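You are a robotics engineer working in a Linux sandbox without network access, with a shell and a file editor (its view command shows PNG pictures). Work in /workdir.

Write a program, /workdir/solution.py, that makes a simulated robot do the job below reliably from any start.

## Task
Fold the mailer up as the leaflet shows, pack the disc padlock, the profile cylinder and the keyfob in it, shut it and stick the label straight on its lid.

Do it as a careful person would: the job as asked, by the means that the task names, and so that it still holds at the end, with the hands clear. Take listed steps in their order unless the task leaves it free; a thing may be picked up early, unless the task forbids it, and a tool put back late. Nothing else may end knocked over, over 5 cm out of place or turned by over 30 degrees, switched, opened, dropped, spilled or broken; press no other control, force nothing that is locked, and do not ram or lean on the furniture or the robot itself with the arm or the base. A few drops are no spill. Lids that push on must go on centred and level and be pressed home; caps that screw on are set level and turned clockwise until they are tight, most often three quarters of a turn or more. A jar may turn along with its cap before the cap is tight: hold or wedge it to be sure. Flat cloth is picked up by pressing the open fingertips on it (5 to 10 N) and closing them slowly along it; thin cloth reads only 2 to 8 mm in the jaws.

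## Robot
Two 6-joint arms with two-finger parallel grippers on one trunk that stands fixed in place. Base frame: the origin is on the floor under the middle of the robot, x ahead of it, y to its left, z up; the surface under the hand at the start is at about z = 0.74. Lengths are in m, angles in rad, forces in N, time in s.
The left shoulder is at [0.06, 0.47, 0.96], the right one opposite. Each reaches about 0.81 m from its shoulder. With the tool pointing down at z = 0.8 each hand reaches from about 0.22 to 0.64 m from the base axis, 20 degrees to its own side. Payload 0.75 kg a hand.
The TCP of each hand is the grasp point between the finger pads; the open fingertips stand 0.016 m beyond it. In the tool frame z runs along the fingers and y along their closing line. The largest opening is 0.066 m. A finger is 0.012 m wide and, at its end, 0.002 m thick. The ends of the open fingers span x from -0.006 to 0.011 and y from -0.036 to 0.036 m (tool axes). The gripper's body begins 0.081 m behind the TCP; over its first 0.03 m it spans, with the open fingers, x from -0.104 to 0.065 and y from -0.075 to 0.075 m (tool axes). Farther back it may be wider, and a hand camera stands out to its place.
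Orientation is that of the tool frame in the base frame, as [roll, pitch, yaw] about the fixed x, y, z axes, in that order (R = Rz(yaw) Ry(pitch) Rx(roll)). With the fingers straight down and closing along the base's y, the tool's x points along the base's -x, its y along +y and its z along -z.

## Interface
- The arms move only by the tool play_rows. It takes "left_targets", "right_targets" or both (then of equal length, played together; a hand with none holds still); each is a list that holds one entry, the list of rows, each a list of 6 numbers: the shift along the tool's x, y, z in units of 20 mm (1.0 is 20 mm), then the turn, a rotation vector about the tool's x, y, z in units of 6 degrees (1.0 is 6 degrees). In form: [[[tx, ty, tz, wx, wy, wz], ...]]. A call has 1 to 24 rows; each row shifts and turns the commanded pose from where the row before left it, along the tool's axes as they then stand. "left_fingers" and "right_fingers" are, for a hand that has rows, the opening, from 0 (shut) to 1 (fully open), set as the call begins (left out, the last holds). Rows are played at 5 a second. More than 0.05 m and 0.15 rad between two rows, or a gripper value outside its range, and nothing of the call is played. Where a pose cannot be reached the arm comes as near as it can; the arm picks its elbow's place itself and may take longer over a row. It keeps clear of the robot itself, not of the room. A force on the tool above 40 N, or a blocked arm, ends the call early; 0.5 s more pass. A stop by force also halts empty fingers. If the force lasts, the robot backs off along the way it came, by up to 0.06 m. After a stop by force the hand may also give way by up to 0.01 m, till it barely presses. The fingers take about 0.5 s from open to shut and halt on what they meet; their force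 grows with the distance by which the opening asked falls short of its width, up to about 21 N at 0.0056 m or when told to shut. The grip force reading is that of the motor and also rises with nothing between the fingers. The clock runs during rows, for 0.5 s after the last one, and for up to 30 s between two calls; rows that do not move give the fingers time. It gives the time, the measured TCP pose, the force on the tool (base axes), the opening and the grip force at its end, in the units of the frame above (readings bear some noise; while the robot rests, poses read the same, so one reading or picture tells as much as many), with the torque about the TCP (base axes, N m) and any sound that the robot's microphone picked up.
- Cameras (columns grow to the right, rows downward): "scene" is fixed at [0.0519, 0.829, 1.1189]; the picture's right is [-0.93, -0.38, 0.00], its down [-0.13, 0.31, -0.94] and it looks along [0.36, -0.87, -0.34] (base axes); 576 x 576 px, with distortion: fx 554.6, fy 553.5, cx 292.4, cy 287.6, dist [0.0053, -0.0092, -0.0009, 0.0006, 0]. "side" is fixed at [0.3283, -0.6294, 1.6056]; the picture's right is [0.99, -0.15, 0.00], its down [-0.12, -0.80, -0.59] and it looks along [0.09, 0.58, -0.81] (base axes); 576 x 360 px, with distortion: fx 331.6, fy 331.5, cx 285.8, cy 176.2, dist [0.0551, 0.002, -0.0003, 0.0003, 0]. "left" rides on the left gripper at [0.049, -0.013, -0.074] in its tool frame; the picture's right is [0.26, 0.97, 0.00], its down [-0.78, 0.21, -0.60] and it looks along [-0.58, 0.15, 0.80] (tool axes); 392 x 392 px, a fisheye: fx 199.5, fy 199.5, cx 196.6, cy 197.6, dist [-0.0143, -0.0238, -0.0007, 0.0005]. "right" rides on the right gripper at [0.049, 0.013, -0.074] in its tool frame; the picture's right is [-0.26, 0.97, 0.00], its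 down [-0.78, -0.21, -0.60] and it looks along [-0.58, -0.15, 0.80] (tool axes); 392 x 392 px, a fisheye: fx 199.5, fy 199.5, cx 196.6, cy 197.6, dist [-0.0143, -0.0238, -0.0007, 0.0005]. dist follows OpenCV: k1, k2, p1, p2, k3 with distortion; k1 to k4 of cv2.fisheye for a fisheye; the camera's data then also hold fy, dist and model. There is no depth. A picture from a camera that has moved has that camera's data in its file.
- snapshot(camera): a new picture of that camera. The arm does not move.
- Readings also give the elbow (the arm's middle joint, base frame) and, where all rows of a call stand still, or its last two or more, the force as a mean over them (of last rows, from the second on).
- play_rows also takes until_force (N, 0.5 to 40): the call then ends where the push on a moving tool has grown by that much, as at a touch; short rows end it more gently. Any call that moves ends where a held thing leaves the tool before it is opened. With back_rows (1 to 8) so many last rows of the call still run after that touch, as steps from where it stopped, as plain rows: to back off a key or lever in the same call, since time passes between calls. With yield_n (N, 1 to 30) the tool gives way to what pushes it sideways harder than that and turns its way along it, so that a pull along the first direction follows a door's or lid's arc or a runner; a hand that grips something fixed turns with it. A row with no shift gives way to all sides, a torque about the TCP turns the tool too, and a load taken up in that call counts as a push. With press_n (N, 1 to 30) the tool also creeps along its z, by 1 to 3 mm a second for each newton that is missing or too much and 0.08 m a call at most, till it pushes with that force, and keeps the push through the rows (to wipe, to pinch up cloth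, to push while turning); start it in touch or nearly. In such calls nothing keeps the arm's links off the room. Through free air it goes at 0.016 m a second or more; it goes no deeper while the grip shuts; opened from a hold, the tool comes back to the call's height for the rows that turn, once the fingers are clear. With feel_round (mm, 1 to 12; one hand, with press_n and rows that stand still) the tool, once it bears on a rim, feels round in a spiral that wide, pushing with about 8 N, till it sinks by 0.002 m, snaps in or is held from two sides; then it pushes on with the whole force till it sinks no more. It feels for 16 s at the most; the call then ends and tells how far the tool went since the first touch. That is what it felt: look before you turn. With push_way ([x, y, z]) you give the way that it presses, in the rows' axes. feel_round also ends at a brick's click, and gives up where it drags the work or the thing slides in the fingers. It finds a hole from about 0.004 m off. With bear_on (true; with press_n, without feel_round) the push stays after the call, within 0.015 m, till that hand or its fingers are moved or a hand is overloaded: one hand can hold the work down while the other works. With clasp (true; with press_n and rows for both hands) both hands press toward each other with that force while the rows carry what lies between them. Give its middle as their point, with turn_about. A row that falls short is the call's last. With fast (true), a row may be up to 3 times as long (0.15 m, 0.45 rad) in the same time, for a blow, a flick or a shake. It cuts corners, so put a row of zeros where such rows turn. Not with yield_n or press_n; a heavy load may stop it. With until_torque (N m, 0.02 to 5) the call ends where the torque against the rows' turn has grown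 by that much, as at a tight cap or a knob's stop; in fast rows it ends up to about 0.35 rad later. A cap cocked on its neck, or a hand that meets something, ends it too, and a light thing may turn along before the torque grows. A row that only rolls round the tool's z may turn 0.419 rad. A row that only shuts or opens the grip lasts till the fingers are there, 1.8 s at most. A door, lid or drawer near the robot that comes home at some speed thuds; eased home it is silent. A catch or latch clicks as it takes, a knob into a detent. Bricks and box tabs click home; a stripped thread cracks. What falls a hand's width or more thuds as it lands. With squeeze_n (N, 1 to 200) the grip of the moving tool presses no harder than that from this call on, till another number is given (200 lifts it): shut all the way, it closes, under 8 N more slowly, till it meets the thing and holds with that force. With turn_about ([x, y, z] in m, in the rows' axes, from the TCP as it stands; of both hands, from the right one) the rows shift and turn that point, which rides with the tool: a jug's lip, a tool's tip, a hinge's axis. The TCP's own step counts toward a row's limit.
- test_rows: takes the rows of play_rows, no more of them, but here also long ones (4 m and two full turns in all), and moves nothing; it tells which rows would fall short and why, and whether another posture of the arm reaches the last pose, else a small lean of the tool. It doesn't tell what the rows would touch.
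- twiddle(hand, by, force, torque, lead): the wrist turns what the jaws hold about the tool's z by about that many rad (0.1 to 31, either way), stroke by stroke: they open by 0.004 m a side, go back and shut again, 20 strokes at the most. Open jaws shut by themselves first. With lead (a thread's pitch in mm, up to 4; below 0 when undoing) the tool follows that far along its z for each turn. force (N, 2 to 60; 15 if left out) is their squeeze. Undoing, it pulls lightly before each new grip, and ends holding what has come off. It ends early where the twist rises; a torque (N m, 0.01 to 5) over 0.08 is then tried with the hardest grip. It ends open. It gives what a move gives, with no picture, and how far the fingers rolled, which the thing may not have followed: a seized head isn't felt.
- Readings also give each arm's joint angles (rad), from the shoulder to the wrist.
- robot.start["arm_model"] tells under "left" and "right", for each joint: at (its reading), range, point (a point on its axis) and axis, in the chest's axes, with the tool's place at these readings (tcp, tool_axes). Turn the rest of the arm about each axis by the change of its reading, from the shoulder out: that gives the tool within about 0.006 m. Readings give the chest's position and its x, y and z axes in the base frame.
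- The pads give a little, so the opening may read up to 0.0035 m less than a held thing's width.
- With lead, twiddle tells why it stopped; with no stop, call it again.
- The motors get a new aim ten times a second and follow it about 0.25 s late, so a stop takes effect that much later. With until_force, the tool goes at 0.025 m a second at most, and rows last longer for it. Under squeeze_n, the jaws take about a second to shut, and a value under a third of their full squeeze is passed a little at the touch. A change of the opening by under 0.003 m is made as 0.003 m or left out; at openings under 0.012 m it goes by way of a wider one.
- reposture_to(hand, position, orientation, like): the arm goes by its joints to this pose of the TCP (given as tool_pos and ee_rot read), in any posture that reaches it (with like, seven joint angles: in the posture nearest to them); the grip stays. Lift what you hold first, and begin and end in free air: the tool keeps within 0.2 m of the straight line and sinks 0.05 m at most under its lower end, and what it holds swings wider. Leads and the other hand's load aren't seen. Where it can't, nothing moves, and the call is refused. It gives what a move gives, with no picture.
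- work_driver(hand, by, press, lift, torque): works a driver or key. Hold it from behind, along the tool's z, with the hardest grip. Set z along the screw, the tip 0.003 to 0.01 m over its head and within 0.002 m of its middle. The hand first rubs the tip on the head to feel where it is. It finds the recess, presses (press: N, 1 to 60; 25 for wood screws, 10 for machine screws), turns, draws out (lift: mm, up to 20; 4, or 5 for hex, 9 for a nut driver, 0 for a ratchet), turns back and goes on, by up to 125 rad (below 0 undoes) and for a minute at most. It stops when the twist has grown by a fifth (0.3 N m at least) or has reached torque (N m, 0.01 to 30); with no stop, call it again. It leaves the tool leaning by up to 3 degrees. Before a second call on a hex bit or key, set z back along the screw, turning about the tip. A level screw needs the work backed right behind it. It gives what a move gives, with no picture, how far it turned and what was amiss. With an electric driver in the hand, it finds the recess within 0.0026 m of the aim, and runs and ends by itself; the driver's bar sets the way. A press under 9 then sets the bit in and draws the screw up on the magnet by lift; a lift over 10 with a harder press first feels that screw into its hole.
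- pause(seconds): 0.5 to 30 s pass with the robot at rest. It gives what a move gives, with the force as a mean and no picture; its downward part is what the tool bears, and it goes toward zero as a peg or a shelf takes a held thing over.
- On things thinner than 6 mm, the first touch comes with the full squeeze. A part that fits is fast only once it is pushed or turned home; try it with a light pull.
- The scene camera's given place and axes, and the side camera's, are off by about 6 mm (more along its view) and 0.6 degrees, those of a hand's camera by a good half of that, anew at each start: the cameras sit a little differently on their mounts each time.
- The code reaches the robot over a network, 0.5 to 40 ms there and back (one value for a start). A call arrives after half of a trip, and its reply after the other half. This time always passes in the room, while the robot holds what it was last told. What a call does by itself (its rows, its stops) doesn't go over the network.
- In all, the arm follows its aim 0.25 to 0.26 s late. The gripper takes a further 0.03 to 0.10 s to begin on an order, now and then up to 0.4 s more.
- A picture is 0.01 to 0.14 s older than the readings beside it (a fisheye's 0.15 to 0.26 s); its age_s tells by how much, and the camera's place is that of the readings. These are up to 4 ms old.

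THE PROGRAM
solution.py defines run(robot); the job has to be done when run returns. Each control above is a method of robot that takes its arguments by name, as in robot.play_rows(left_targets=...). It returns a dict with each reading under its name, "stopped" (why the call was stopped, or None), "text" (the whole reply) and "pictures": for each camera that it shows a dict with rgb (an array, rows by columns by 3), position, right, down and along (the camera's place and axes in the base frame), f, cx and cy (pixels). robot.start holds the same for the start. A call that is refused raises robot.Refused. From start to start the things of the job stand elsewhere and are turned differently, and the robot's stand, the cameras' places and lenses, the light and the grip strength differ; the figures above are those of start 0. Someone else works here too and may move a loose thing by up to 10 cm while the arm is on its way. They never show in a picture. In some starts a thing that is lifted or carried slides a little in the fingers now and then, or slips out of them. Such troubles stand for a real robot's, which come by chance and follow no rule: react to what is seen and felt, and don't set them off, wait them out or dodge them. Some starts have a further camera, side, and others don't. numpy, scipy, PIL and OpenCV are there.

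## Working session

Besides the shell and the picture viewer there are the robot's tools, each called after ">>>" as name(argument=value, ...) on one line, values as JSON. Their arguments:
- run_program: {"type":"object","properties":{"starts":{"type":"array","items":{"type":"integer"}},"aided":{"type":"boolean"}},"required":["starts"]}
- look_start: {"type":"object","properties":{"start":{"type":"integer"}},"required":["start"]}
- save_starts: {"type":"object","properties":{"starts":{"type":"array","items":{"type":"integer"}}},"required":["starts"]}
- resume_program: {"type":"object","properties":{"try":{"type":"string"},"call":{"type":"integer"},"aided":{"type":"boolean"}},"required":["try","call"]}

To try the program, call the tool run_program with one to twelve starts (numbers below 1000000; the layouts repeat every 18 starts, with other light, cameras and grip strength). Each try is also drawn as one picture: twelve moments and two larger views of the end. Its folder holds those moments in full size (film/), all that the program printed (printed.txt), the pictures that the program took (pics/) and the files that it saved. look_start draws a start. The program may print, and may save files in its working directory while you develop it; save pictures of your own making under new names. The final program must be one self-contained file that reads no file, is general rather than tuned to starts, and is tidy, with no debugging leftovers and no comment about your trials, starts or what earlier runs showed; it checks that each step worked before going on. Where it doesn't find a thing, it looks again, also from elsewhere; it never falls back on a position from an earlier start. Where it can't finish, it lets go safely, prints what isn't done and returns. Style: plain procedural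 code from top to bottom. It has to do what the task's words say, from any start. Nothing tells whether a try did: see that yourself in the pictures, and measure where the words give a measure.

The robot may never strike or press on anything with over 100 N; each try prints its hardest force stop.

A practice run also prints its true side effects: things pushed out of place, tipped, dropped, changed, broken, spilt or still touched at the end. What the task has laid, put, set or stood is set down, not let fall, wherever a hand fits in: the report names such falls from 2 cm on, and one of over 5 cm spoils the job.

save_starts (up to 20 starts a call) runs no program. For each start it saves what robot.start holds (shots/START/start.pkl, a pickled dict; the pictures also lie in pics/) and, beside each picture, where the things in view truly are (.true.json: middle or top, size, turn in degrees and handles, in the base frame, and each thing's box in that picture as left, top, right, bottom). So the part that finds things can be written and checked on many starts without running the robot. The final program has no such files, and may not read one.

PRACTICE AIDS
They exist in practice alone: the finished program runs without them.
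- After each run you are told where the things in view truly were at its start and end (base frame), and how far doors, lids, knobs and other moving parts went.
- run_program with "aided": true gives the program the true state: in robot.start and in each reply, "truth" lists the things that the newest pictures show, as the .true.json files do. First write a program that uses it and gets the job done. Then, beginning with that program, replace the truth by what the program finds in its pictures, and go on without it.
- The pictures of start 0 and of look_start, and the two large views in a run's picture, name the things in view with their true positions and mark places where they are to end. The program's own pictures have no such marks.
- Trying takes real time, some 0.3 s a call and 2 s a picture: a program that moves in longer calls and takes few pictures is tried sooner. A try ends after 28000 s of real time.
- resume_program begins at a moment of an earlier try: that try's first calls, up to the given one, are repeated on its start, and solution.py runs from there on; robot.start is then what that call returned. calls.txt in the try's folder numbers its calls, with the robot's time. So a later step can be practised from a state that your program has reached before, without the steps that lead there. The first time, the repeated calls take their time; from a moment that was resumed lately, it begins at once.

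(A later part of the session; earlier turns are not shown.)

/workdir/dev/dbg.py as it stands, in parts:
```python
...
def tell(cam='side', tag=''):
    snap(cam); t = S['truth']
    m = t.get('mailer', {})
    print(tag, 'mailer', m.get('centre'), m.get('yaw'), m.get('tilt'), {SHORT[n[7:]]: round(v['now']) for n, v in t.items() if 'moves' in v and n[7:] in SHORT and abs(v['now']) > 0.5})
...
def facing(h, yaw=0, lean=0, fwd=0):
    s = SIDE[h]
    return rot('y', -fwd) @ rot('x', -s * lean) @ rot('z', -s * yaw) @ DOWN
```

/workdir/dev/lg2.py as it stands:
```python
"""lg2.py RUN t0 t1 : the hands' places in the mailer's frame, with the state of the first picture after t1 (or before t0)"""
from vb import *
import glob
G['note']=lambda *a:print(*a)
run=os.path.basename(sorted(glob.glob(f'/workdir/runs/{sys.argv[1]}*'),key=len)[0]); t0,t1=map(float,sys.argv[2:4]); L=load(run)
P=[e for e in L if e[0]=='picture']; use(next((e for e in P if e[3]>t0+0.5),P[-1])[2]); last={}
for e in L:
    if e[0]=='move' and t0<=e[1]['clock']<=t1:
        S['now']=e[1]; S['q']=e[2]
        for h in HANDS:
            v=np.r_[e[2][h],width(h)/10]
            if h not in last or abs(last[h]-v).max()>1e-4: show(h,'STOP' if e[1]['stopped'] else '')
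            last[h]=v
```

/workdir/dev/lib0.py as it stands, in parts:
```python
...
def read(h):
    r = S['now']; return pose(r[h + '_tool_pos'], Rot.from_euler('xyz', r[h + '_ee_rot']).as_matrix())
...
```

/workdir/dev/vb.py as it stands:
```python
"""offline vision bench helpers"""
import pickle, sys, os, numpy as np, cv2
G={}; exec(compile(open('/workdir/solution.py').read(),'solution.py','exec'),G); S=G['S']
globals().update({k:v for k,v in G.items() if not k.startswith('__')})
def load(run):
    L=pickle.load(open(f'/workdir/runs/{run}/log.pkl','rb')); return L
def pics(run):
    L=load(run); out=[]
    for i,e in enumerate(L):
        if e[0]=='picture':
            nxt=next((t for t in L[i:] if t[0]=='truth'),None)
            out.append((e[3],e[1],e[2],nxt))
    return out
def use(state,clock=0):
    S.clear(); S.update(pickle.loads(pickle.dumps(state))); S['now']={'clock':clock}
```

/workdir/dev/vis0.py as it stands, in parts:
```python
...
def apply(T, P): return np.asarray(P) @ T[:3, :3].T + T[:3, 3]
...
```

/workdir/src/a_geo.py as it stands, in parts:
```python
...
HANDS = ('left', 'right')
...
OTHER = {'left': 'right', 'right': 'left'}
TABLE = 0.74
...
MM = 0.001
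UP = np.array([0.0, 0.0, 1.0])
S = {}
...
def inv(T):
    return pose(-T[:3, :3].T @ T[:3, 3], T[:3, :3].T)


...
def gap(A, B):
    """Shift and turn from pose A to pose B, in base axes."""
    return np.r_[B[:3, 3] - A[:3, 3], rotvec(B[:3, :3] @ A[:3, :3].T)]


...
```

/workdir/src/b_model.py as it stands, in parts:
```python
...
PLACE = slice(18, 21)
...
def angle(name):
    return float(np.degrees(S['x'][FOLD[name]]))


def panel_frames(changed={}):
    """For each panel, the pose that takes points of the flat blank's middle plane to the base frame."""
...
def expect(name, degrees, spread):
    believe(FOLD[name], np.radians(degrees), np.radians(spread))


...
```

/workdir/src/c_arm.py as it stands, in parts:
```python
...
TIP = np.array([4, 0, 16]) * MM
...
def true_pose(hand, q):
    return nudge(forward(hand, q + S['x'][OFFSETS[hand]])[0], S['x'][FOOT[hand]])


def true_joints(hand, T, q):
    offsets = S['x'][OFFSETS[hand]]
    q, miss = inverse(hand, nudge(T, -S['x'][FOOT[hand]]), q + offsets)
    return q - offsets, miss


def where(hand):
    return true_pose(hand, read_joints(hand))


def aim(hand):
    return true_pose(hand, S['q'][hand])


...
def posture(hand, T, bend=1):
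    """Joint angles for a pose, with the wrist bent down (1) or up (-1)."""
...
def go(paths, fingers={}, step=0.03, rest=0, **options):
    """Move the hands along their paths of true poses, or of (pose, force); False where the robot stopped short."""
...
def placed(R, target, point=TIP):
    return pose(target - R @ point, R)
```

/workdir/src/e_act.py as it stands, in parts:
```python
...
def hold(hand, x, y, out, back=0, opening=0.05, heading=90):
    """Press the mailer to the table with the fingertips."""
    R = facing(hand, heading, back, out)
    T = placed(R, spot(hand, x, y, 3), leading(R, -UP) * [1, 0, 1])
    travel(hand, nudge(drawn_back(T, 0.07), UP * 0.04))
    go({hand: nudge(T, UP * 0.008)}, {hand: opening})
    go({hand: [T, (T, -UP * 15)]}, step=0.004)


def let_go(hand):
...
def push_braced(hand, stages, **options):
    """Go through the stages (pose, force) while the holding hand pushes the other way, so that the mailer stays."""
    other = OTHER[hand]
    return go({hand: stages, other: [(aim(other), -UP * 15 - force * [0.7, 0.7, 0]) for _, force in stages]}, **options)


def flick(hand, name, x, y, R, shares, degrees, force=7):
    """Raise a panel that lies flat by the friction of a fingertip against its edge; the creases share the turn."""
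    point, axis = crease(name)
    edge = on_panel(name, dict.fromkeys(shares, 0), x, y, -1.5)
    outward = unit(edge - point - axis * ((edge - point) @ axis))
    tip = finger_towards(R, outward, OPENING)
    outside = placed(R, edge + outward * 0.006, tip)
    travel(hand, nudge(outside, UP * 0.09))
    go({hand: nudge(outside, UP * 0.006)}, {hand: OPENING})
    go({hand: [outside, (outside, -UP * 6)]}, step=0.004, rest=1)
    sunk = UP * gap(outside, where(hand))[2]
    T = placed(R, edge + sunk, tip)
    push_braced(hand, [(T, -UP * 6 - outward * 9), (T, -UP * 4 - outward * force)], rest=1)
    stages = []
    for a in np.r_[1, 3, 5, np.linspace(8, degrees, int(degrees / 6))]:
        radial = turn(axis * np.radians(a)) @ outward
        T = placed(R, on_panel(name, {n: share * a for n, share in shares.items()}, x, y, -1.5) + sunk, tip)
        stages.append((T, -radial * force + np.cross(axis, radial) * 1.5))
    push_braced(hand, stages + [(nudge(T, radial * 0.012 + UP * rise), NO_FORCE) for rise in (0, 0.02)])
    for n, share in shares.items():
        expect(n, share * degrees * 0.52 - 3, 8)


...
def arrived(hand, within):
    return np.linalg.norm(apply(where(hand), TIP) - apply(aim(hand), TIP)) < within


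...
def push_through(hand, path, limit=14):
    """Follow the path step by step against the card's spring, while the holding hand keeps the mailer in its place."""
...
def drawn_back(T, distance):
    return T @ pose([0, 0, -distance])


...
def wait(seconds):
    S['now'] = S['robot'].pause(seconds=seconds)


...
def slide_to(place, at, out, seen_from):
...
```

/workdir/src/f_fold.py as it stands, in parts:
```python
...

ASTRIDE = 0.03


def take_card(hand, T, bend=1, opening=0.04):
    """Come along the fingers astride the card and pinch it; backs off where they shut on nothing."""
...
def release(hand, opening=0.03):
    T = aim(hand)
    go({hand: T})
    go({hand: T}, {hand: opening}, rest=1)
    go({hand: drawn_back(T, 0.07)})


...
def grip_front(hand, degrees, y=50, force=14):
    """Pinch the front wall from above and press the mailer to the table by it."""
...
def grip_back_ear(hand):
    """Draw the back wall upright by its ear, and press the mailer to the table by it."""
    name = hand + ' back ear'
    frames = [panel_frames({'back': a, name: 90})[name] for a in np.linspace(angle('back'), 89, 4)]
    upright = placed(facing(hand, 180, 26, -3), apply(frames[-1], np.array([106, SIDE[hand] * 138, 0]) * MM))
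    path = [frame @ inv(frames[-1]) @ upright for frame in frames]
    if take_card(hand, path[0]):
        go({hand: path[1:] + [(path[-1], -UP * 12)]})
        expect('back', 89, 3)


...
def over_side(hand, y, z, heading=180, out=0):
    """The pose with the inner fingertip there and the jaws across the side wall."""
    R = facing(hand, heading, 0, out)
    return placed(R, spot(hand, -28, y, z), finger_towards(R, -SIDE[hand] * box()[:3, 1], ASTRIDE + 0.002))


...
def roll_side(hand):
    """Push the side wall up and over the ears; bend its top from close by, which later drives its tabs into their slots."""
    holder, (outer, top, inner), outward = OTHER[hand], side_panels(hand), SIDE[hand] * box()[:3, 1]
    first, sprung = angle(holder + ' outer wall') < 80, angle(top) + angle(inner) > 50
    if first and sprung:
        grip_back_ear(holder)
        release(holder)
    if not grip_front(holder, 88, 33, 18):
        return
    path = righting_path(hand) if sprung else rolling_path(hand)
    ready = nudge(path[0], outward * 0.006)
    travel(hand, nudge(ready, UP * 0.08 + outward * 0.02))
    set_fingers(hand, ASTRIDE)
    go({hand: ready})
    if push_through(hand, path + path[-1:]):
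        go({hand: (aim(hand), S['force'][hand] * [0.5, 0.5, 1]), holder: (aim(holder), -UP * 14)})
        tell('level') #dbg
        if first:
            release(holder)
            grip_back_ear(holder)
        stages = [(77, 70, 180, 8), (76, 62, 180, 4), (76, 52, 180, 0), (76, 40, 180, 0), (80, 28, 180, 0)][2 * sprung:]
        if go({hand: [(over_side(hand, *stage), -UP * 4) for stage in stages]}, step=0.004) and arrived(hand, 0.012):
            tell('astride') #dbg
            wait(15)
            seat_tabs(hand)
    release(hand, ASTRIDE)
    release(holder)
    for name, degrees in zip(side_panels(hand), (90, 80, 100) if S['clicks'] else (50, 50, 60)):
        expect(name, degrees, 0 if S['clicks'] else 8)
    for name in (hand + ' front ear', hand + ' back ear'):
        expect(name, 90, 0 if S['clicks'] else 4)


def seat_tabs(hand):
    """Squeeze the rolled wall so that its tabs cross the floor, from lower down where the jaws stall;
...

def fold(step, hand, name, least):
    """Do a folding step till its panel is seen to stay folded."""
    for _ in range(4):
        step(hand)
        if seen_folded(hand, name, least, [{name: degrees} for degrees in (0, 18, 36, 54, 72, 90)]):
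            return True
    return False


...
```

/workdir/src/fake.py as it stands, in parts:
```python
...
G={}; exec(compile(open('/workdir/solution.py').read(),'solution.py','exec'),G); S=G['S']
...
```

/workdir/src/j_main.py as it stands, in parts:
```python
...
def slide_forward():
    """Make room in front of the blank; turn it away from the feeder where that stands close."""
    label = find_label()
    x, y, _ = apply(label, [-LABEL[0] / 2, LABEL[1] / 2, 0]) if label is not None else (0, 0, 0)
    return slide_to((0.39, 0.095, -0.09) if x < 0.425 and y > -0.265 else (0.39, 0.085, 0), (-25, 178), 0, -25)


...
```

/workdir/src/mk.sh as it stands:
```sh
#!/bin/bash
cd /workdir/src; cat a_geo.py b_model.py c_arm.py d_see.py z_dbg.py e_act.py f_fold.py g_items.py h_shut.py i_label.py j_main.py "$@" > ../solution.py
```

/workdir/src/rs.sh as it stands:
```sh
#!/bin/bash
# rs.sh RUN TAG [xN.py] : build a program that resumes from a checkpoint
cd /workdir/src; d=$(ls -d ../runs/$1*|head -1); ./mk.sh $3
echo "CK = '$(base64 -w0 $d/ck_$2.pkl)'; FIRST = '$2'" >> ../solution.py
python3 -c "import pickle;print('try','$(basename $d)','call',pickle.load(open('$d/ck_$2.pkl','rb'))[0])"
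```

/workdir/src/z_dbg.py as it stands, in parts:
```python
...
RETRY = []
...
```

```bash
cd /workdir/dev; python3 lg2.py 097_start63 572 592 | cut -c1-120; echo; python3 lg2.py 097_start61 554 574 | cut -c1-120; cat > fl.py <<'E'
"""fl.py GLOB : readings at the flicks"""
from vb import *
import glob
for d in sorted(glob.glob('/workdir/runs/%s*'%sys.argv[1])):
    L=load(os.path.basename(d)); P=[e for e in L if e[0]=='picture']; M=[e for e in L if e[0]=='move']; out=[]
    for a,b,c in zip(M,M[1:],M[2:]):
        h='left'
        if b[1][h+'_gripper_width']>0.064 and 100<b[1]['clock']<700 and b[1]['right_ft_force'][2]>10:
            use(next((e for e in P[::-1] if e[3]<b[1]['clock']),P[0])[2])
            z=[apply(true_pose(h,e[2][h]),TIP)[2]-TABLE for e in (a,b)]
            if 0.005<z[0]-z[1]<0.007 and z[1]<0.02:
                S['now']=b[1]; S['q']=b[2]; err=gap(aim(h),where(h))[2]
                out.append('%d: %.0f>%.0f(%.1f)>%s'%(b[1]['clock'],a[1][h+'_ft_force'][2],b[1][h+'_ft_force'][2],err*1000,np.round(c[1][h+'_ft_force']).astype(int)))
    print(os.path.basename(d)[9:],*out)
E
python3 fl.py 09[57]
```

```text
 l 572: -27 198 322.4 err 2.7 -2.1 113.2 F -1 0 -5 w 65.8
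 r 572: -25 -20 2.7 err -0.9 1.0 -0.4 F 2 4 16 w 0.0
 l 574: -97 132 335.2 err -59.6 -65.4 12.3 F 8 -5 5 w 65.8
 l 575: -98 133 220.3 err -1.5 0.5 -115.0 F 0 -1 2 w 65.8
 l 576: -95 134 98.4 err 2.8 1.7 -121.8 F 2 -2 4 w 65.8
 l 577: -94 134 15.9 err 0.3 1.6 0.9 F 1 -1 3 w 65.8
 l 579: -95 134 9.7 err -0.4 1.2 0.8 F 0 2 19 w 65.6
STOP l 581: -94 133 9.6 err 0.3 6.7 -0.2 F -1 1 5 w 66.0
 l 586: -100 81 73.0 err -4.2 -2.3 -27.3 F -1 1 -7 w 65.8
 r 586: -25 -21 2.9 err -0.5 -0.7 0.2 F 1 2 12 w 0.0
 l 589: -99 81 327.8 err 1.8 -3.1 120.3 F 0 0 -5 w 65.8
 l 590: -101 142 379.2 err -10.0 66.2 48.3 F 5 -2 5 w 65.8
 l 591: -101 142 288.9 err -0.6 0.1 -90.4 F 0 0 3 w 65.8

 l 555: -88 133 331.6 err -63.6 -57.5 12.6 F 7 -5 3 w 65.9
 r 555: -23 -21 2.7 err 0.9 1.0 -0.5 F 1 0 17 w 0.0
 l 556: -93 134 218.0 err -5.4 0.6 -113.6 F 0 0 3 w 65.9
 l 557: -96 133 98.5 err -2.5 -0.9 -119.5 F 0 0 3 w 65.9
 l 558: -94 134 16.1 err 0.8 1.3 1.2 F 1 -2 4 w 65.9
 l 560: -94 135 9.7 err 0.5 2.1 0.8 F -3 3 17 w 65.5
 l 562: -97 125 9.9 err -1.7 -1.7 0.1 F -3 12 9 w 65.9
 l 567: -95 83 99.7 err 0.3 0.2 -0.7 F 0 0 -5 w 65.9
 l 569: -90 83 325.3 err 5.0 -3.6 120.2 F 0 0 -5 w 65.9
 l 571: -87 147 371.7 err 3.2 70.3 43.7 F 6 -3 4 w 65.9
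 l 572: -92 147 282.7 err -5.6 -0.3 -89.1 F 0 -1 3 w 65.9
 l 573: -95 146 188.5 err -2.8 -1.2 -94.3 F 1 0 3 w 65.9
43 173: 4>14(-0.6)>[-11  16   9] 447: 2>13(0.6)>[-4 13 11]
44 171: 4>13(-0.8)>[-8 15 10] 443: 5>15(-0.1)>[-5 12 12]
45 185: 3>15(2.1)>[-11  17  10] 465: 3>16(1.1)>[-6 15 10]
46 154: 2>12(-0.5)>[-10  16  11] 430: 3>12(-0.2)>[-3 12  9]
47 181: 3>14(1.0)>[-3 13 10] 459: 2>17(0.7)>[-3 14 14]
48 184: 4>13(0.6)>[-11  18  10] 460: 3>13(0.4)>[-5 15 12]
49 224: 4>16(0.9)>[-7 15 10] 503: 2>14(0.3)>[-6 15 12]
50 153: 3>15(0.5)>[-11  16  10] 432: 3>12(0.3)>[-4 10  8]
51 228: 3>14(0.6)>[-9 15 10] 505: 3>14(0.2)>[-2  0  0]
52 175: 3>17(1.7)>[-12  18  10] 453: 4>19(0.2)>[-7 17 14]
53 153: 3>14(0.9)>[-11  17  11] 428: 3>18(0.7)>[-4 12  8]
55 160: 3>9(-0.9)>[-8 14  8] 438: 4>10(-0.5)>[-6 14 12]
54 184: 3>11(-0.6)>[-10  16   7] 466: 4>15(-0.1)>[-3 10  6]
56 176: 4>16(1.4)>[-10  17  12] 456: 4>20(0.7)>[-5 15 11]
57 214: 3>14(0.6)>[-5 15 11] 500: 4>19(0.2)>[-3 13 12]
58 139: 3>17(0.5)>[-13  19  10] 424: 3>15(0.6)>[-4 13 12]
59 158: 3>16(1.2)>[-12  18  10] 439: 4>12(0.4)>[-6 16 12]
60 188: 4>14(-0.3)>[-8 15 10] 470: 3>19(-0.1)>[-4 13 10]
61 278: 4>13(-0.0)>[-3 13 13] 560: 4>17(0.8)>[-4 13  9]
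63 178: 2>18(2.1)>[-5 14  9] 579: 3>20(0.8)>[-1  1  6]
65 180: 4>13(0.7)>[-8 16 11] 461: 2>16(0.6)>[-4 14 11]
66 191: 3>15(1.4)>[-9 16 10] 474: 4>19(0.8)>[-4 13  9]
69 185: 3>15(0.9)>[-8 15 10] 466: 3>19(0.2)>[-3 15 12]
70 216: 2>17(1.7)>[-11  17  10] 499: 3>23(0.1)>[-6 18 13]
```

```bash
cd /workdir/src; cp -r /workdir/src /tmp/src_097; python3 - <<'E'
import re
def sub(f,a,b):
    s=open(f).read(); assert s.count(a)==1,(f,a,s.count(a)); open(f,'w').write(s.replace(a,b))
sub('e_act.py','''    """Press the mailer to the table with the fingertips."""
''','''    """Press the mailer to the table with the fingertips, less hard where the arm is stiff."""
''')
sub('e_act.py','''    go({hand: [T, (T, -UP * 15)]}, step=0.004)

''','''    go({hand: [T, (T, -UP * 7)]}, step=0.004)
    for force in (11, 15):
        if S['now'][hand + '_ft_force'][2] < 20:
            go({hand: (T, -UP * force)})

''')
sub('e_act.py','''    other = OTHER[hand]
    return go({hand: stages, other: [(aim(other), -UP * 15 - force * [0.7, 0.7, 0]) for _, force in stages]}, **options)
''','''    other = OTHER[hand]
    down = UP * min(S['force'][other][2], -11)
    return go({hand: stages, other: [(aim(other), down - force * [0.7, 0.7, 0]) for _, force in stages]}, **options)
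''')
sub('e_act.py','''[(T, -UP * 6 - outward * 9), (T''','''[(T, -UP * 4 - outward * 9), (T''')
sub('f_fold.py','''    if take_card(hand, path[0]):
        go({hand: path[1:] + [(path[-1], -UP * 12)]})
        expect('back', 89, 3)
''','''    if not take_card(hand, path[0]):
        return False
    go({hand: path[1:] + [(path[-1], -UP * 12)]})
    expect('back', 89, 3)
    return True
''')
sub('f_fold.py','''    if first and sprung:
        grip_back_ear(holder)
        release(holder)
''','''    if first and sprung and grip_back_ear(holder):
        release(holder)
''')
sub('f_fold.py','''    if push_through(hand, path + path[-1:]):
        go({hand: (aim(hand), S['force'][hand] * [0.5, 0.5, 1]), holder: (aim(holder), -UP * 14)})
        tell('level') #dbg
        if first:
            release(holder)
            grip_back_ear(holder)
        stages = [(77, 70, 180, 8), (76, 62, 180, 4), (76, 52, 180, 0), (76, 40, 180, 0), (80, 28, 180, 0)][2 * sprung:]
        if go({hand: [(over_side(hand, *stage), -UP * 4) for stage in stages]}, step=0.004) and arrived(hand, 0.012):
            tell('astride') #dbg
            wait(15)
            seat_tabs(hand)
''','''    held = push_through(hand, path + path[-1:])
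    if held:
        go({hand: (aim(hand), S['force'][hand] * [0.5, 0.5, 1]), holder: (aim(holder), -UP * 14)})
        tell('level') #dbg
    if held and first:
        release(holder)
        held = grip_back_ear(holder) or grip_front(holder, 88, 33, 18)
    stages = [(77, 70, 180, 8), (76, 62, 180, 4), (76, 52, 180, 0), (76, 40, 180, 0), (80, 28, 180, 0)][2 * sprung:]
    if held and go({hand: [(over_side(hand, *stage), -UP * 4) for stage in stages]}, step=0.004) and arrived(hand, 0.012):
        tell('astride') #dbg
        wait(15)
        seat_tabs(hand)
''')
sub('f_fold.py','''def fold(step, hand, name, least):
    """Do a folding step till its panel is seen to stay folded."""
    for _ in range(4):
        step(hand)
''','''def keep_in_place():
    """While its sides lie flat, slide the tray back by them where it has wandered from its working place."""
    flat = all(angle(hand + ' outer wall') < 12 for hand in HANDS)
    if flat and 'place' in S and (abs(S['x'][PLACE] - S['place']) > [0.018, 0.025, 0.12]).any():
        RETRY.append('place') #dbg
        slide_to(S['place'], *BY_THE_SIDES)


def fold(step, hand, name, least):
    """Do a folding step till its panel is seen to stay folded."""
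    for _ in range(4):
        keep_in_place()
        step(hand)
''')
sub('f_fold.py','''ASTRIDE = 0.03
''','''ASTRIDE = 0.03
BY_THE_SIDES = (-25, 178), 0, -25
''')
sub('j_main.py','''    return slide_to((0.39, 0.095, -0.09) if x < 0.425 and y > -0.265 else (0.39, 0.085, 0), (-25, 178), 0, -25)
''','''    S['place'] = (0.39, 0.095, -0.09) if x < 0.425 and y > -0.265 else (0.39, 0.085, 0)
    return slide_to(S['place'], *BY_THE_SIDES)
''')
E
./mk.sh; python3 fake.py 9 14 | tail -20
cat > /tmp/reach.py <<'E'
import sys; sys.argv=['fake.py','9','11']
exec(open('/workdir/src/fake.py').read())
globals().update({k:v for k,v in G.items() if k not in('R','S','k','L','G')})
import itertools
for dx,dy,yaw in itertools.product((0,0.018,0.025),(-0.025,0.025),(-0.2,0,0.12,0.18)):
    S['x'][PLACE]=0.39+dx,0.085+dy,yaw
    hand='right'; name='right back ear'
    frames=[panel_frames({'back':a,name:90})[name] for a in (74,89)]
    up=placed(facing(hand,180,26,-3),apply(frames[-1],np.array([106,-138,0])*MM))
    T=frames[0]@inv(frames[-1])@up
    o=[]
    for A in (drawn_back(T,0.07),T,up):
        q=posture(hand,A); o.append((round(true_joints(hand,A,q)[1]*1000),round(q[2],2)))
    print(dx,dy,yaw,o)
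E
python3 /tmp/reach.py | tail -24
```

```text
== step 0
== step 1
== step 2
== step 3
== step 4
== step 5
== step 6
== step 7
   235.2 CLOSE right back ear right 8 [-24. -22.   3.]
   241.5 CLOSE right back ear right 8 [-24. -22.   3.]
   255.0 CLOSE table left 20 [-76. 129.  44.]
== step 8
== step 9
== step 10
== step 11
== step 12
== step 13
time 565.3 retries []
calls 672 time 565.3
0 -0.025 -0.2 [(0, np.float64(1.08)), (0, np.float64(1.14)), (0, np.float64(1.3))]
0 -0.025 0 [(0, np.float64(1.04)), (0, np.float64(1.08)), (0, np.float64(1.34))]
0 -0.025 0.12 [(0, np.float64(1.01)), (0, np.float64(1.03)), (0, np.float64(1.35))]
0 -0.025 0.18 [(0, np.float64(0.99)), (0, np.float64(1.0)), (0, np.float64(1.35))]
0 0.025 -0.2 [(0, np.float64(0.66)), (0, np.float64(0.76)), (0, np.float64(0.97))]
0 0.025 0 [(0, np.float64(0.61)), (0, np.float64(0.68)), (0, np.float64(1.04))]
0 0.025 0.12 [(0, np.float64(0.54)), (0, np.float64(0.59)), (0, np.float64(1.05))]
0 0.025 0.18 [(0, np.float64(0.49)), (0, np.float64(0.53)), (0, np.float64(1.05))]
0.018 -0.025 -0.2 [(0, np.float64(1.0)), (0, np.float64(1.06)), (0, np.float64(1.24))]
0.018 -0.025 0 [(0, np.float64(0.96)), (0, np.float64(1.0)), (0, np.float64(1.28))]
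0.018 -0.025 0.12 [(0, np.float64(0.91)), (0, np.float64(0.94)), (0, np.float64(1.29))]
0.018 -0.025 0.18 [(0, np.float64(0.89)), (0, np.float64(0.91)), (0, np.float64(1.28))]
0.018 0.025 -0.2 [(0, np.float64(0.5)), (0, np.float64(0.64)), (0, np.float64(0.9))]
0.018 0.025 0 [(0, np.float64(0.4)), (0, np.float64(0.51)), (0, np.float64(0.96))]
0.018 0.025 0.12 [(1, np.float64(0.09)), (0, np.float64(0.35)), (0, np.float64(0.98))]
0.018 0.025 0.18 [(4, np.float64(0.03)), (104, np.float64(0.03)), (0, np.float64(0.98))]
0.025 -0.025 -0.2 [(0, np.float64(0.97)), (0, np.float64(1.03)), (0, np.float64(1.22))]
0.025 -0.025 0 [(0, np.float64(0.92)), (0, np.float64(0.96)), (0, np.float64(1.26))]
0.025 -0.025 0.12 [(0, np.float64(0.87)), (0, np.float64(0.9)), (0, np.float64(1.26))]
0.025 -0.025 0.18 [(0, np.float64(0.85)), (0, np.float64(0.86)), (0, np.float64(1.26))]
0.025 0.025 -0.2 [(0, np.float64(0.41)), (0, np.float64(0.57)), (0, np.float64(0.87))]
0.025 0.025 0 [(0, np.float64(0.22)), (0, np.float64(0.41)), (0, np.float64(0.93))]
0.025 0.025 0.12 [(6, np.float64(0.03)), (105, np.float64(0.03)), (0, np.float64(0.94))]
0.025 0.025 0.18 [(11, np.float64(0.03)), (8, np.float64(0.03)), (0, np.float64(0.94))]
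```

```bash
cd /workdir/src; sed -i 's/\[0.018, 0.025, 0.12\]/[0.018, 0.02, 0.11]/' f_fold.py; cat > x35.py <<'E'
_restore = restore
def restore():
    r = _restore(); S.setdefault('place', (0.39, 0.085, 0)); return r
LAST = 14
E
./rs.sh 097_start63 10 x35.py
```

```text
try 097_start63 call 510
```

>>> resume_program(try="097_start63", call=510)

```text
start 63: the program ran to its end; ended at 1144 s after 275 calls; force stops 3, the hardest at 44 N; side effects: none; picture: runs/098_start63/film.png
truly, at the start (base frame, m): mailer middle [0.303, 0.05, 0.741], turned -79.0 degrees; disc padlock middle [0.36, 0.398, 0.749], turned 43.0 degrees; mailer inside top [0.307, 0.05, 0.743], turned -79.0 degrees; profile cylinder middle [0.461, 0.341, 0.748], turned 2.0 degrees; keyfob middle [0.56, 0.303, 0.748], turned -168.0 degrees; label middle [0.467, -0.316, 0.815], turned -57.0 degrees; mailer right outer wall middle [0.329, -0.085, 0.741], turned to 0.0 degrees (shut 90.0, open 0.0); mailer front wall middle [0.21, 0.032, 0.741], turned to 0.0 degrees (shut 90.0, open 0.0); mailer left inner wall middle [0.264, 0.256, 0.741], turned to 0.0 degrees (shut 90.0, open 0.0); mailer right front ear middle [0.235, -0.093, 0.741], turned to -0.0 degrees (shut 90.0, open 0.0); mailer right wall top middle [0.336, -0.121, 0.741], turned to 0.0 degrees (shut 90.0, open 0.0); mailer left wall top middle [0.271, 0.22, 0.741], turned to 0.0 degrees (shut 90.0, open 0.0); mailer back wall middle [0.397, 0.067, 0.741], turned to -0.0 degrees (shut 90.0, open 0.0); mailer right back ear middle [0.419, -0.058, 0.741], turned to 0.0 degrees (shut 90.0, open 0.0); mailer left back ear middle [0.371, 0.192, 0.741], turned to 0.0 degrees (shut 90.0, open 0.0); mailer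 right inner wall middle [0.343, -0.157, 0.741], turned to 0.0 degrees (shut 90.0, open 0.0)
truly, at the end (base frame, m): mailer middle [0.373, 0.081, 0.741], turned -90.0 degrees; disc padlock middle [0.457, 0.478, 0.749], turned 89.0 degrees; mailer inside top [0.377, 0.081, 0.743], turned -90.0 degrees; profile cylinder middle [0.339, 0.52, 0.748], turned 0.0 degrees; keyfob middle [0.539, 0.54, 0.748], turned -180.0 degrees; label middle [0.467, -0.316, 0.815], turned -57.0 degrees; mailer tuck flap middle [0.432, 0.081, 0.958], turned to 0.0 degrees (shut 90.0, open 0.0); mailer right lid wing middle [0.432, -0.036, 0.869], turned to 0.1 degrees (shut 90.0, open 0.0); mailer left lid wing middle [0.434, 0.198, 0.869], turned to 0.6 degrees (shut 90.0, open 0.0); mailer lid middle [0.433, 0.081, 0.868], turned to 0.0 degrees (shut 90.0, open 0.0); mailer right wall top middle [0.372, -0.019, 0.808], turned to 92.5 degrees (shut 90.0, open 0.0); mailer left wall top middle [0.374, 0.181, 0.808], turned to 93.8 degrees (shut 90.0, open 0.0); mailer right outer wall middle [0.372, -0.022, 0.775], turned to 89.6 degrees (shut 90.0, open 0.0); mailer right inner wall middle [0.372, -0.015, 0.775], turned to 86.9 degrees (shut 90.0, open 0.0); mailer right front ear middle [0.338, -0.019, 0.774], turned to 89.5 degrees (shut 90.0, open 0.0); mailer left outer wall middle [0.374, 0.185, 0.775], turned to 89.6 degrees (shut 90.0, open 0.0)
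truly, parts that move: mailer right outer wall turns from 90 (shut) to 0 (open) degrees: 0 at the start, -4.3 to 90.4 on the way, 89.6 at the end; mailer front wall turns from 90 (shut) to 0 (open) degrees: 0 at the start, 0 to 92.2 on the way, 89.4 at the end; mailer left inner wall turns from 90 (shut) to 0 (open) degrees: 0 at the start, 0 to 110.4 on the way, 85.6 at the end; mailer right front ear turns from 90 (shut) to 0 (open) degrees: -0 at the start, -13.8 to 163.6 on the way, 89.5 at the end; mailer right wall top turns from 90 (shut) to 0 (open) degrees: 0 at the start, -0.1 to 98.9 on the way, 92.5 at the end; mailer left wall top turns from 90 (shut) to 0 (open) degrees: 0 at the start, -0.2 to 98.4 on the way, 93.8 at the end; mailer back wall turns from 90 (shut) to 0 (open) degrees: -0 at the start, -0 to 91 on the way, 90.7 at the end; mailer right back ear turns from 90 (shut) to 0 (open) degrees: 0 at the start, -16.3 to 162.4 on the way, 89.6 at the end
time 1143.8 retries ['place']
```

```bash
cd /workdir; cut -c1-200 runs/098_start63/notes.txt | head -50; tail -c 300 solution.py
```

```text
  778 == step 10 lifting the left side
  790 share left 0.9 fit045 [ 0.388  0.081 -0.009]  0/0
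  792 share right 0.88 fit046 [ 0.389  0.08  -0.005]  0/0
  843 share left 0.87 fit047 [0.386 0.083 0.004]  52/52
  851 share right 0.8 fit048 [0.386 0.082 0.005]  0/0
  851 est left outer wall 65/89 back=74 front=86 LOW=44 LWT=4 LIW=10 LBE=92 LFE=94 LW=2 ROW=2 RBE=91 RFE=91
  851 == step 11 rolling the left side in
  927  l 927: -30 101 19.3 err -1.5 0.8 -2.7 F 0 -1 -7 w 8.1
  931 2 l 931: -31 102 12.7 err -1.1 0.7 -2.6 F 1 -1 9 w 9.0
  937 2 l 937: -29 100 6.0 err -0.6 0.3 -2.0 F -5 4 1 w 16.5
  952 share left 0.86 fit049 [ 0.381  0.081 -0.   ]  62/76
  960 share right 0.9 fit050 [0.381 0.08  0.001]  0/0
  960 est left outer wall 122/136 back=90 front=89 LOW=90 LWT=80 LIW=100 LBE=90 LFE=90 RBE=87 RFE=91
  970 2 l 970: -3 97 68.8 err -0.0 -0.1 -2.2 F 5 -5 20 w 0.0
  973 == step 12 lifting the right side
 1025 share right 0.86 fit051 [0.377 0.08  0.002]  43/47
 1033 share left 0.86 fit052 [0.377 0.081 0.   ]  0/0
 1033 est right outer wall 89/93 back=90 front=90 LOW=90 LWT=90 LIW=90 LBE=90 LFE=90 ROW=42 RWT=4 RIW=9 RBE=91 RFE=91
 1033 == step 13 rolling the right side in
 1091  r 1091: -30 -100 18.4 err -2.2 0.6 -3.6 F -1 0 -10 w 8.1
 1094 2 r 1094: -29 -98 14.0 err 0.6 1.1 -0.4 F 0 -1 11 w 9.2
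 1100 2 r 1100: -31 -100 2.6 err -2.9 0.2 -5.4 F 0 4 1 w 15.6
 1115 share right 0.92 fit053 [ 0.372  0.081 -0.001]  68/82
 1123 share left 0.89 fit054 [ 0.373  0.083 -0.006]  0/0
 1123 est right outer wall 127/141 back=91 front=89 LOW=82 LWT=90 LIW=90 LBE=90 LFE=90 ROW=90 RWT=80 RIW=100 RBE=90 RFE=90
 1133 2 r 1133: -2 -98 68.9 err 0.6 -0.7 -2.2 F 4 6 23 w 0.0
 1143 end
guLHmLuWgL+LmJwmIW59P6dbtblQw42/t17bY+z+77/jNhrAWyDxPwAAAAAAAAAAAAAAAAAAAAAAAAAAAAAAAAAAAAAAAPA/lHSUYnV1jARuZml0lEssjAZ3b2JibGWUaAZoCUsAhZRoC4eUUpQoSwFLBoWUaBCMAmY4lImIh5RSlChLA2gUTk5OSv////9K/////0sAdJRiiUMwAC52+Cof2T6gyq4inN31vpBdwJm16ke/QMV/7Pv7Y7/glq2B2GpBvwBQdmQIlvA+lHSUYnWGlC4='; FIRST = '10'
```

View /workdir/runs/098_start63/film.png

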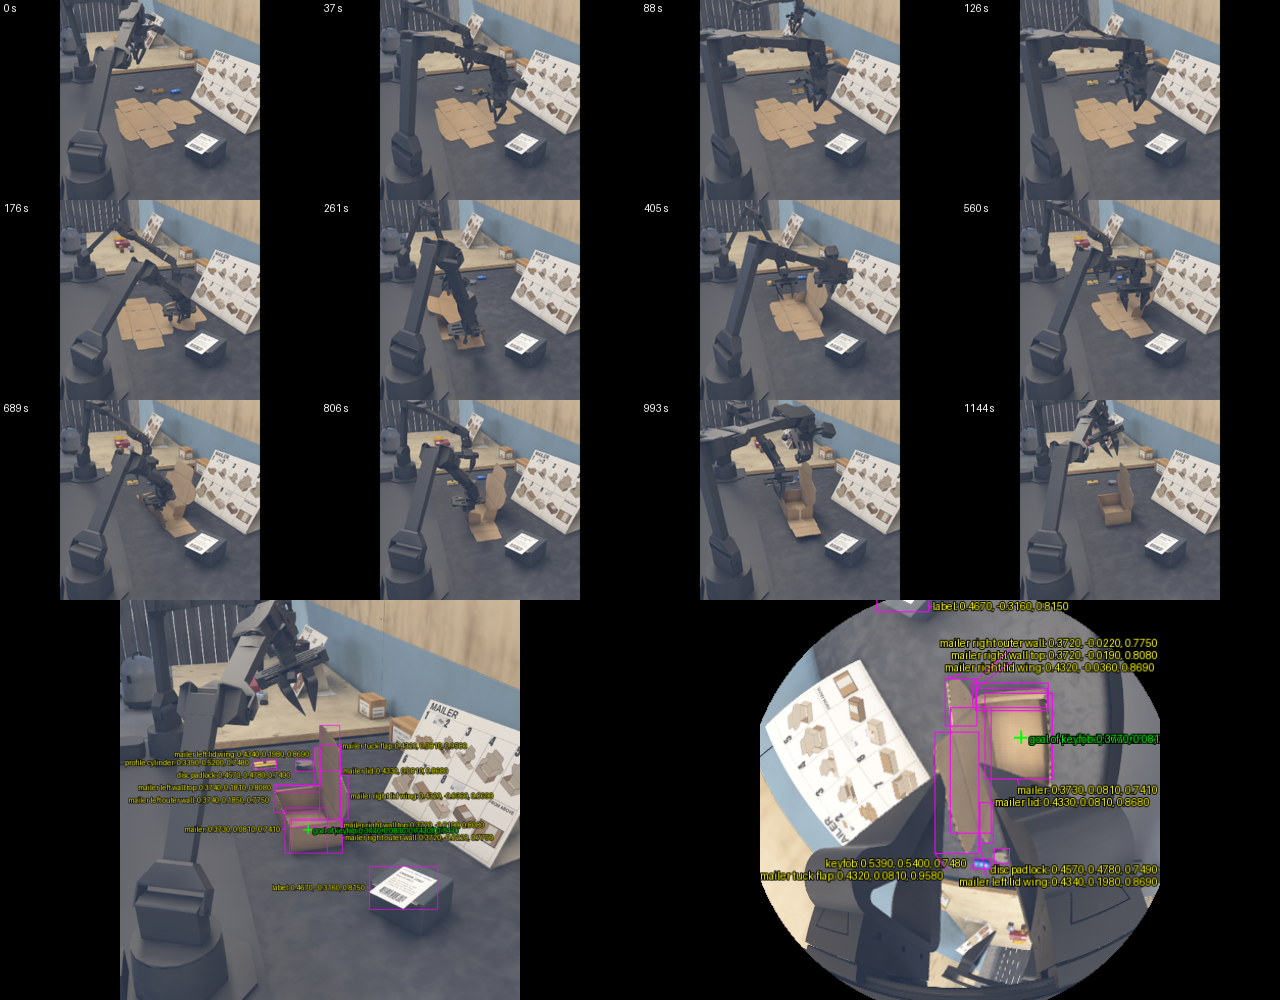

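```bash
cd /workdir/src; ./mk.sh; tail -3 ../solution.py
```

```text
    dump() #dbg
    clear_hands()
    summary() #dbg
```

>>> run_program(starts=[71,72,73,74,75,76,77,78,79,80,81,82])

```text
start 71: the program ran to its end; ended at 1419 s after 971 calls; force stops 0; side effects: none; picture: runs/099_start71/film.png
truly, at the start (base frame, m): mailer middle [0.284, 0.098, 0.741], turned -123.0 degrees; disc padlock middle [0.458, 0.31, 0.749], turned -139.0 degrees; mailer inside top [0.287, 0.095, 0.743], turned -123.0 degrees; profile cylinder middle [0.618, 0.406, 0.748], turned 127.0 degrees; keyfob middle [0.623, 0.213, 0.748], turned 121.0 degrees; label middle [0.517, -0.266, 0.815], turned -94.0 degrees; mailer left inner wall middle [0.397, 0.275, 0.741], turned to 0.0 degrees (shut 90.0, open 0.0); mailer left wall top middle [0.377, 0.244, 0.741], turned to 0.0 degrees (shut 90.0, open 0.0); mailer right back ear middle [0.294, -0.06, 0.741], turned to 0.0 degrees (shut 90.0, open 0.0); mailer left outer wall middle [0.358, 0.213, 0.741], turned to 0.0 degrees (shut 90.0, open 0.0); mailer left front ear middle [0.273, 0.255, 0.741], turned to -0.0 degrees (shut 90.0, open 0.0); mailer right outer wall middle [0.21, -0.018, 0.741], turned to 0.0 degrees (shut 90.0, open 0.0); mailer right wall top middle [0.19, -0.049, 0.741], turned to 0.0 degrees (shut 90.0, open 0.0); mailer right lid wing middle [0.38, -0.103, 0.741], turned to 0.0 degrees (shut 90.0, open 0.0); mailer back wall middle [0.364, 0.046, 0.741], turned to -0.0 degrees (shut 90.0, open 0.0); mailer right inner wall middle [0.171, -0.08, 0.741], turned to 0.0 degrees (shut 90.0, open 0.0)
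truly, at the end (base frame, m): mailer middle [0.401, 0.084, 0.741], turned -86.0 degrees; disc padlock middle [0.399, 0.082, 0.752], turned 95.0 degrees; mailer inside top [0.405, 0.084, 0.743], turned -86.0 degrees; profile cylinder middle [0.404, 0.025, 0.751], turned 4.0 degrees; keyfob middle [0.395, 0.14, 0.751], turned 3.0 degrees; label middle [0.404, 0.062, 0.808], turned -87.0 degrees; mailer left wall top middle [0.394, 0.184, 0.808], turned to 90.9 degrees (shut 90.0, open 0.0); mailer lid middle [0.401, 0.084, 0.806], turned to 91.5 degrees (shut 90.0, open 0.0); mailer left lid wing middle [0.396, 0.173, 0.781], turned to 95.2 degrees (shut 90.0, open 0.0); mailer left inner wall middle [0.395, 0.18, 0.775], turned to 88.5 degrees (shut 90.0, open 0.0); mailer left outer wall middle [0.394, 0.187, 0.775], turned to 89.6 degrees (shut 90.0, open 0.0); mailer left front ear middle [0.36, 0.181, 0.774], turned to 89.5 degrees (shut 90.0, open 0.0); mailer left back ear middle [0.428, 0.186, 0.773], turned to 89.6 degrees (shut 90.0, open 0.0); mailer right wall top middle [0.407, -0.016, 0.808], turned to 92.7 degrees (shut 90.0, open 0.0); mailer back wall middle [0.462, 0.087, 0.775], turned to 90.7 degrees (shut 90.0, open 0.0); mailer front wall middle [0.339, 0.08, 0.775], turned to 89.4 degrees (shut 90.0, open 0.0)
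truly, parts that move: mailer left inner wall turns from 90 (shut) to 0 (open) degrees: 0 at the start, 0 to 110.9 on the way, 88.5 at the end; mailer left wall top turns from 90 (shut) to 0 (open) degrees: 0 at the start, -0.1 to 98 on the way, 90.9 at the end; mailer right back ear turns from 90 (shut) to 0 (open) degrees: 0 at the start, -14.9 to 163.3 on the way, 89.6 at the end; mailer left outer wall turns from 90 (shut) to 0 (open) degrees: 0 at the start, 0 to 90.6 on the way, 89.6 at the end; mailer left front ear turns from 90 (shut) to 0 (open) degrees: -0 at the start, -41.2 to 171.6 on the way, 89.5 at the end; mailer right outer wall turns from 90 (shut) to 0 (open) degrees: 0 at the start, -2.5 to 90.4 on the way, 89.6 at the end; mailer right wall top turns from 90 (shut) to 0 (open) degrees: 0 at the start, -0.1 to 98.9 on the way, 92.7 at the end; mailer right lid wing turns from 90 (shut) to 0 (open) degrees: 0 at the start, 0 to 164 on the way, 97.7 at the end
time 1419.2 retries []

start 72: the program ran to its end; ended at 1416 s after 980 calls; force stops 0; side effects: none; picture: runs/099_start72/film.png
truly, at the start (base frame, m): mailer middle [0.303, -0.057, 0.741], turned -99.0 degrees; disc padlock middle [0.339, 0.295, 0.749], turned 136.0 degrees; mailer inside top [0.307, -0.058, 0.743], turned -99.0 degrees; profile cylinder middle [0.463, 0.396, 0.748], turned 71.0 degrees; keyfob middle [0.546, 0.231, 0.748], turned -11.0 degrees; label middle [0.437, -0.392, 0.815], turned -122.0 degrees; mailer front wall middle [0.209, -0.043, 0.741], turned to 0.0 degrees (shut 90.0, open 0.0); mailer back wall middle [0.397, -0.072, 0.741], turned to -0.0 degrees (shut 90.0, open 0.0); mailer right outer wall middle [0.282,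 -0.193, 0.741], turned to 0.0 degrees (shut 90.0, open 0.0); mailer right front ear middle [0.191, -0.169, 0.741], turned to -0.0 degrees (shut 90.0, open 0.0); mailer left outer wall middle [0.324, 0.078, 0.741], turned to 0.0 degrees (shut 90.0, open 0.0); mailer right back ear middle [0.376, -0.197, 0.741], turned to 0.0 degrees (shut 90.0, open 0.0); mailer right wall top middle [0.277, -0.229, 0.741], turned to 0.0 degrees (shut 90.0, open 0.0); mailer left front ear middle [0.23, 0.083, 0.741], turned to -0.0 degrees (shut 90.0, open 0.0); mailer left inner wall middle [0.335, 0.151, 0.741], turned to 0.0 degrees (shut 90.0, open 0.0); mailer left back ear middle [0.415, 0.055, 0.741], turned to 0.0 degrees (shut 90.0, open 0.0)
truly, at the end (base frame, m): mailer middle [0.408, 0.089, 0.741], turned -86.0 degrees; disc padlock middle [0.409, 0.088, 0.752], turned -87.0 degrees; mailer inside top [0.412, 0.089, 0.743], turned -86.0 degrees; profile cylinder middle [0.412, 0.031, 0.751], turned -175.0 degrees; keyfob middle [0.402, 0.147, 0.751], turned -177.0 degrees; label middle [0.408, 0.068, 0.808], turned -86.0 degrees; mailer left wall top middle [0.4, 0.189, 0.808], turned to 91.2 degrees (shut 90.0, open 0.0); mailer lid middle [0.409, 0.089, 0.806], turned to 91.5 degrees (shut 90.0, open 0.0); mailer left lid wing middle [0.402, 0.178, 0.781], turned to 96.2 degrees (shut 90.0, open 0.0); mailer left inner wall middle [0.401, 0.185, 0.775], turned to 88.1 degrees (shut 90.0, open 0.0); mailer left outer wall middle [0.4, 0.192, 0.775], turned to 89.6 degrees (shut 90.0, open 0.0); mailer left back ear middle [0.434, 0.191, 0.773], turned to 89.6 degrees (shut 90.0, open 0.0); mailer left front ear middle [0.366, 0.186, 0.774], turned to 89.5 degrees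 (shut 90.0, open 0.0); mailer right wall top middle [0.415, -0.011, 0.808], turned to 93.7 degrees (shut 90.0, open 0.0); mailer back wall middle [0.469, 0.093, 0.775], turned to 90.7 degrees (shut 90.0, open 0.0); mailer front wall middle [0.346, 0.084, 0.775], turned to 89.4 degrees (shut 90.0, open 0.0)
truly, parts that move: mailer front wall turns from 90 (shut) to 0 (open) degrees: 0 at the start, 0 to 92.2 on the way, 89.4 at the end; mailer back wall turns from 90 (shut) to 0 (open) degrees: -0 at the start, -0 to 91.1 on the way, 90.7 at the end; mailer right outer wall turns from 90 (shut) to 0 (open) degrees: 0 at the start, -4.5 to 90.4 on the way, 89.6 at the end; mailer right front ear turns from 90 (shut) to 0 (open) degrees: -0 at the start, -12.2 to 165.9 on the way, 89.5 at the end; mailer left outer wall turns from 90 (shut) to 0 (open) degrees: 0 at the start, -0.1 to 90.7 on the way, 89.6 at the end; mailer right back ear turns from 90 (shut) to 0 (open) degrees: 0 at the start, -16.9 to 163.9 on the way, 89.6 at the end; mailer right wall top turns from 90 (shut) to 0 (open) degrees: 0 at the start, -0.1 to 98.8 on the way, 93.7 at the end; mailer left front ear turns from 90 (shut) to 0 (open) degrees: -0 at the start, -41.8 to 170 on the way, 89.5 at the end
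time 1416.4 retries []

start 73: the program ran to its end; ended at 1408 s after 975 calls; force stops 0; side effects: none; picture: runs/099_start73/film.png
truly, at the start (base frame, m): mailer middle [0.328, 0.007, 0.741], turned -118.0 degrees; disc padlock middle [0.646, 0.17, 0.749], turned 54.0 degrees; mailer inside top [0.332, 0.005, 0.743], turned -118.0 degrees; profile cylinder middle [0.367, 0.352, 0.748], turned 133.0 degrees; keyfob middle [0.605, 0.354, 0.748], turned -87.0 degrees; label middle [0.628, -0.393, 0.815], turned -56.0 degrees; mailer back wall middle [0.412, -0.038, 0.741], turned to -0.0 degrees (shut 90.0, open 0.0); mailer right back ear middle [0.35, -0.15, 0.741], turned to 0.0 degrees (shut 90.0, open 0.0); mailer right outer wall middle [0.263, -0.113, 0.741], turned to 0.0 degrees (shut 90.0, open 0.0); mailer right wall top middle [0.246, -0.146, 0.741], turned to 0.0 degrees (shut 90.0, open 0.0); mailer lid middle [0.494, -0.083, 0.741], turned to -0.0 degrees (shut 90.0, open 0.0); mailer front wall middle [0.245, 0.052, 0.741], turned to 0.0 degrees (shut 90.0, open 0.0); mailer right lid wing middle [0.439, -0.186, 0.741], turned to 0.0 degrees (shut 90.0, open 0.0); mailer right front ear middle [0.185, -0.06, 0.741], turned to -0.0 degrees (shut 90.0, open 0.0); mailer right inner wall middle [0.228, -0.178, 0.741], turned to 0.0 degrees (shut 90.0, open 0.0); mailer left inner wall middle [0.429, 0.192, 0.741], turned to 0.0 degrees (shut 90.0, open 0.0)
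truly, at the end (base frame, m): mailer middle [0.405, 0.093, 0.741], turned -86.0 degrees; disc padlock middle [0.41, 0.09, 0.752], turned -86.0 degrees; mailer inside top [0.409, 0.093, 0.743], turned -86.0 degrees; profile cylinder middle [0.412, 0.033, 0.751], turned 4.0 degrees; keyfob middle [0.402, 0.149, 0.751], turned -176.0 degrees; label middle [0.406, 0.07, 0.808], turned -86.0 degrees; mailer left wall top middle [0.398, 0.193, 0.809], turned to 89.4 degrees (shut 90.0, open 0.0); mailer lid middle [0.406, 0.093, 0.806], turned to 91.5 degrees (shut 90.0, open 0.0); mailer left lid wing middle [0.4, 0.182, 0.781], turned to 95.2 degrees (shut 90.0, open 0.0); mailer left inner wall middle [0.399, 0.189, 0.776], turned to 90.0 degrees (shut 90.0, open 0.0); mailer left outer wall middle [0.398, 0.196, 0.775], turned to 89.6 degrees (shut 90.0, open 0.0); mailer left front ear middle [0.364, 0.19, 0.774], turned to 89.5 degrees (shut 90.0, open 0.0); mailer left back ear middle [0.432, 0.195, 0.773], turned to 89.6 degrees (shut 90.0, open 0.0); mailer right wall top middle [0.412, -0.007, 0.808], turned to 91.2 degrees (shut 90.0, open 0.0); mailer back wall middle [0.466, 0.097, 0.775], turned to 90.7 degrees (shut 90.0, open 0.0); mailer front wall middle [0.344, 0.089, 0.775], turned to 89.4 degrees (shut 90.0, open 0.0)
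truly, parts that move: mailer back wall turns from 90 (shut) to 0 (open) degrees: -0 at the start, -0 to 91.1 on the way, 90.7 at the end; mailer right back ear turns from 90 (shut) to 0 (open) degrees: 0 at the start, -19.4 to 163.6 on the way, 89.6 at the end; mailer right outer wall turns from 90 (shut) to 0 (open) degrees: 0 at the start, -4.5 to 90.4 on the way, 89.6 at the end; mailer right wall top turns from 90 (shut) to 0 (open) degrees: 0 at the start, -0.1 to 98 on the way, 91.2 at the end; mailer lid turns from 90 (shut) to 0 (open) degrees: -0 at the start, -10.5 to 91.5 on the way, 91.5 at the end; mailer front wall turns from 90 (shut) to 0 (open) degrees: 0 at the start, 0 to 92.2 on the way, 89.4 at the end; mailer right lid wing turns from 90 (shut) to 0 (open) degrees: 0 at the start, 0 to 163.5 on the way, 95.2 at the end; mailer right front ear turns from 90 (shut) to 0 (open) degrees: -0 at the start, -7.6 to 165.2 on the way, 89.5 at the end
time 1408.2 retries []

start 74: the program ran to its end; ended at 1421 s after 986 calls; force stops 0; side effects: none; picture: runs/099_start74/film.png
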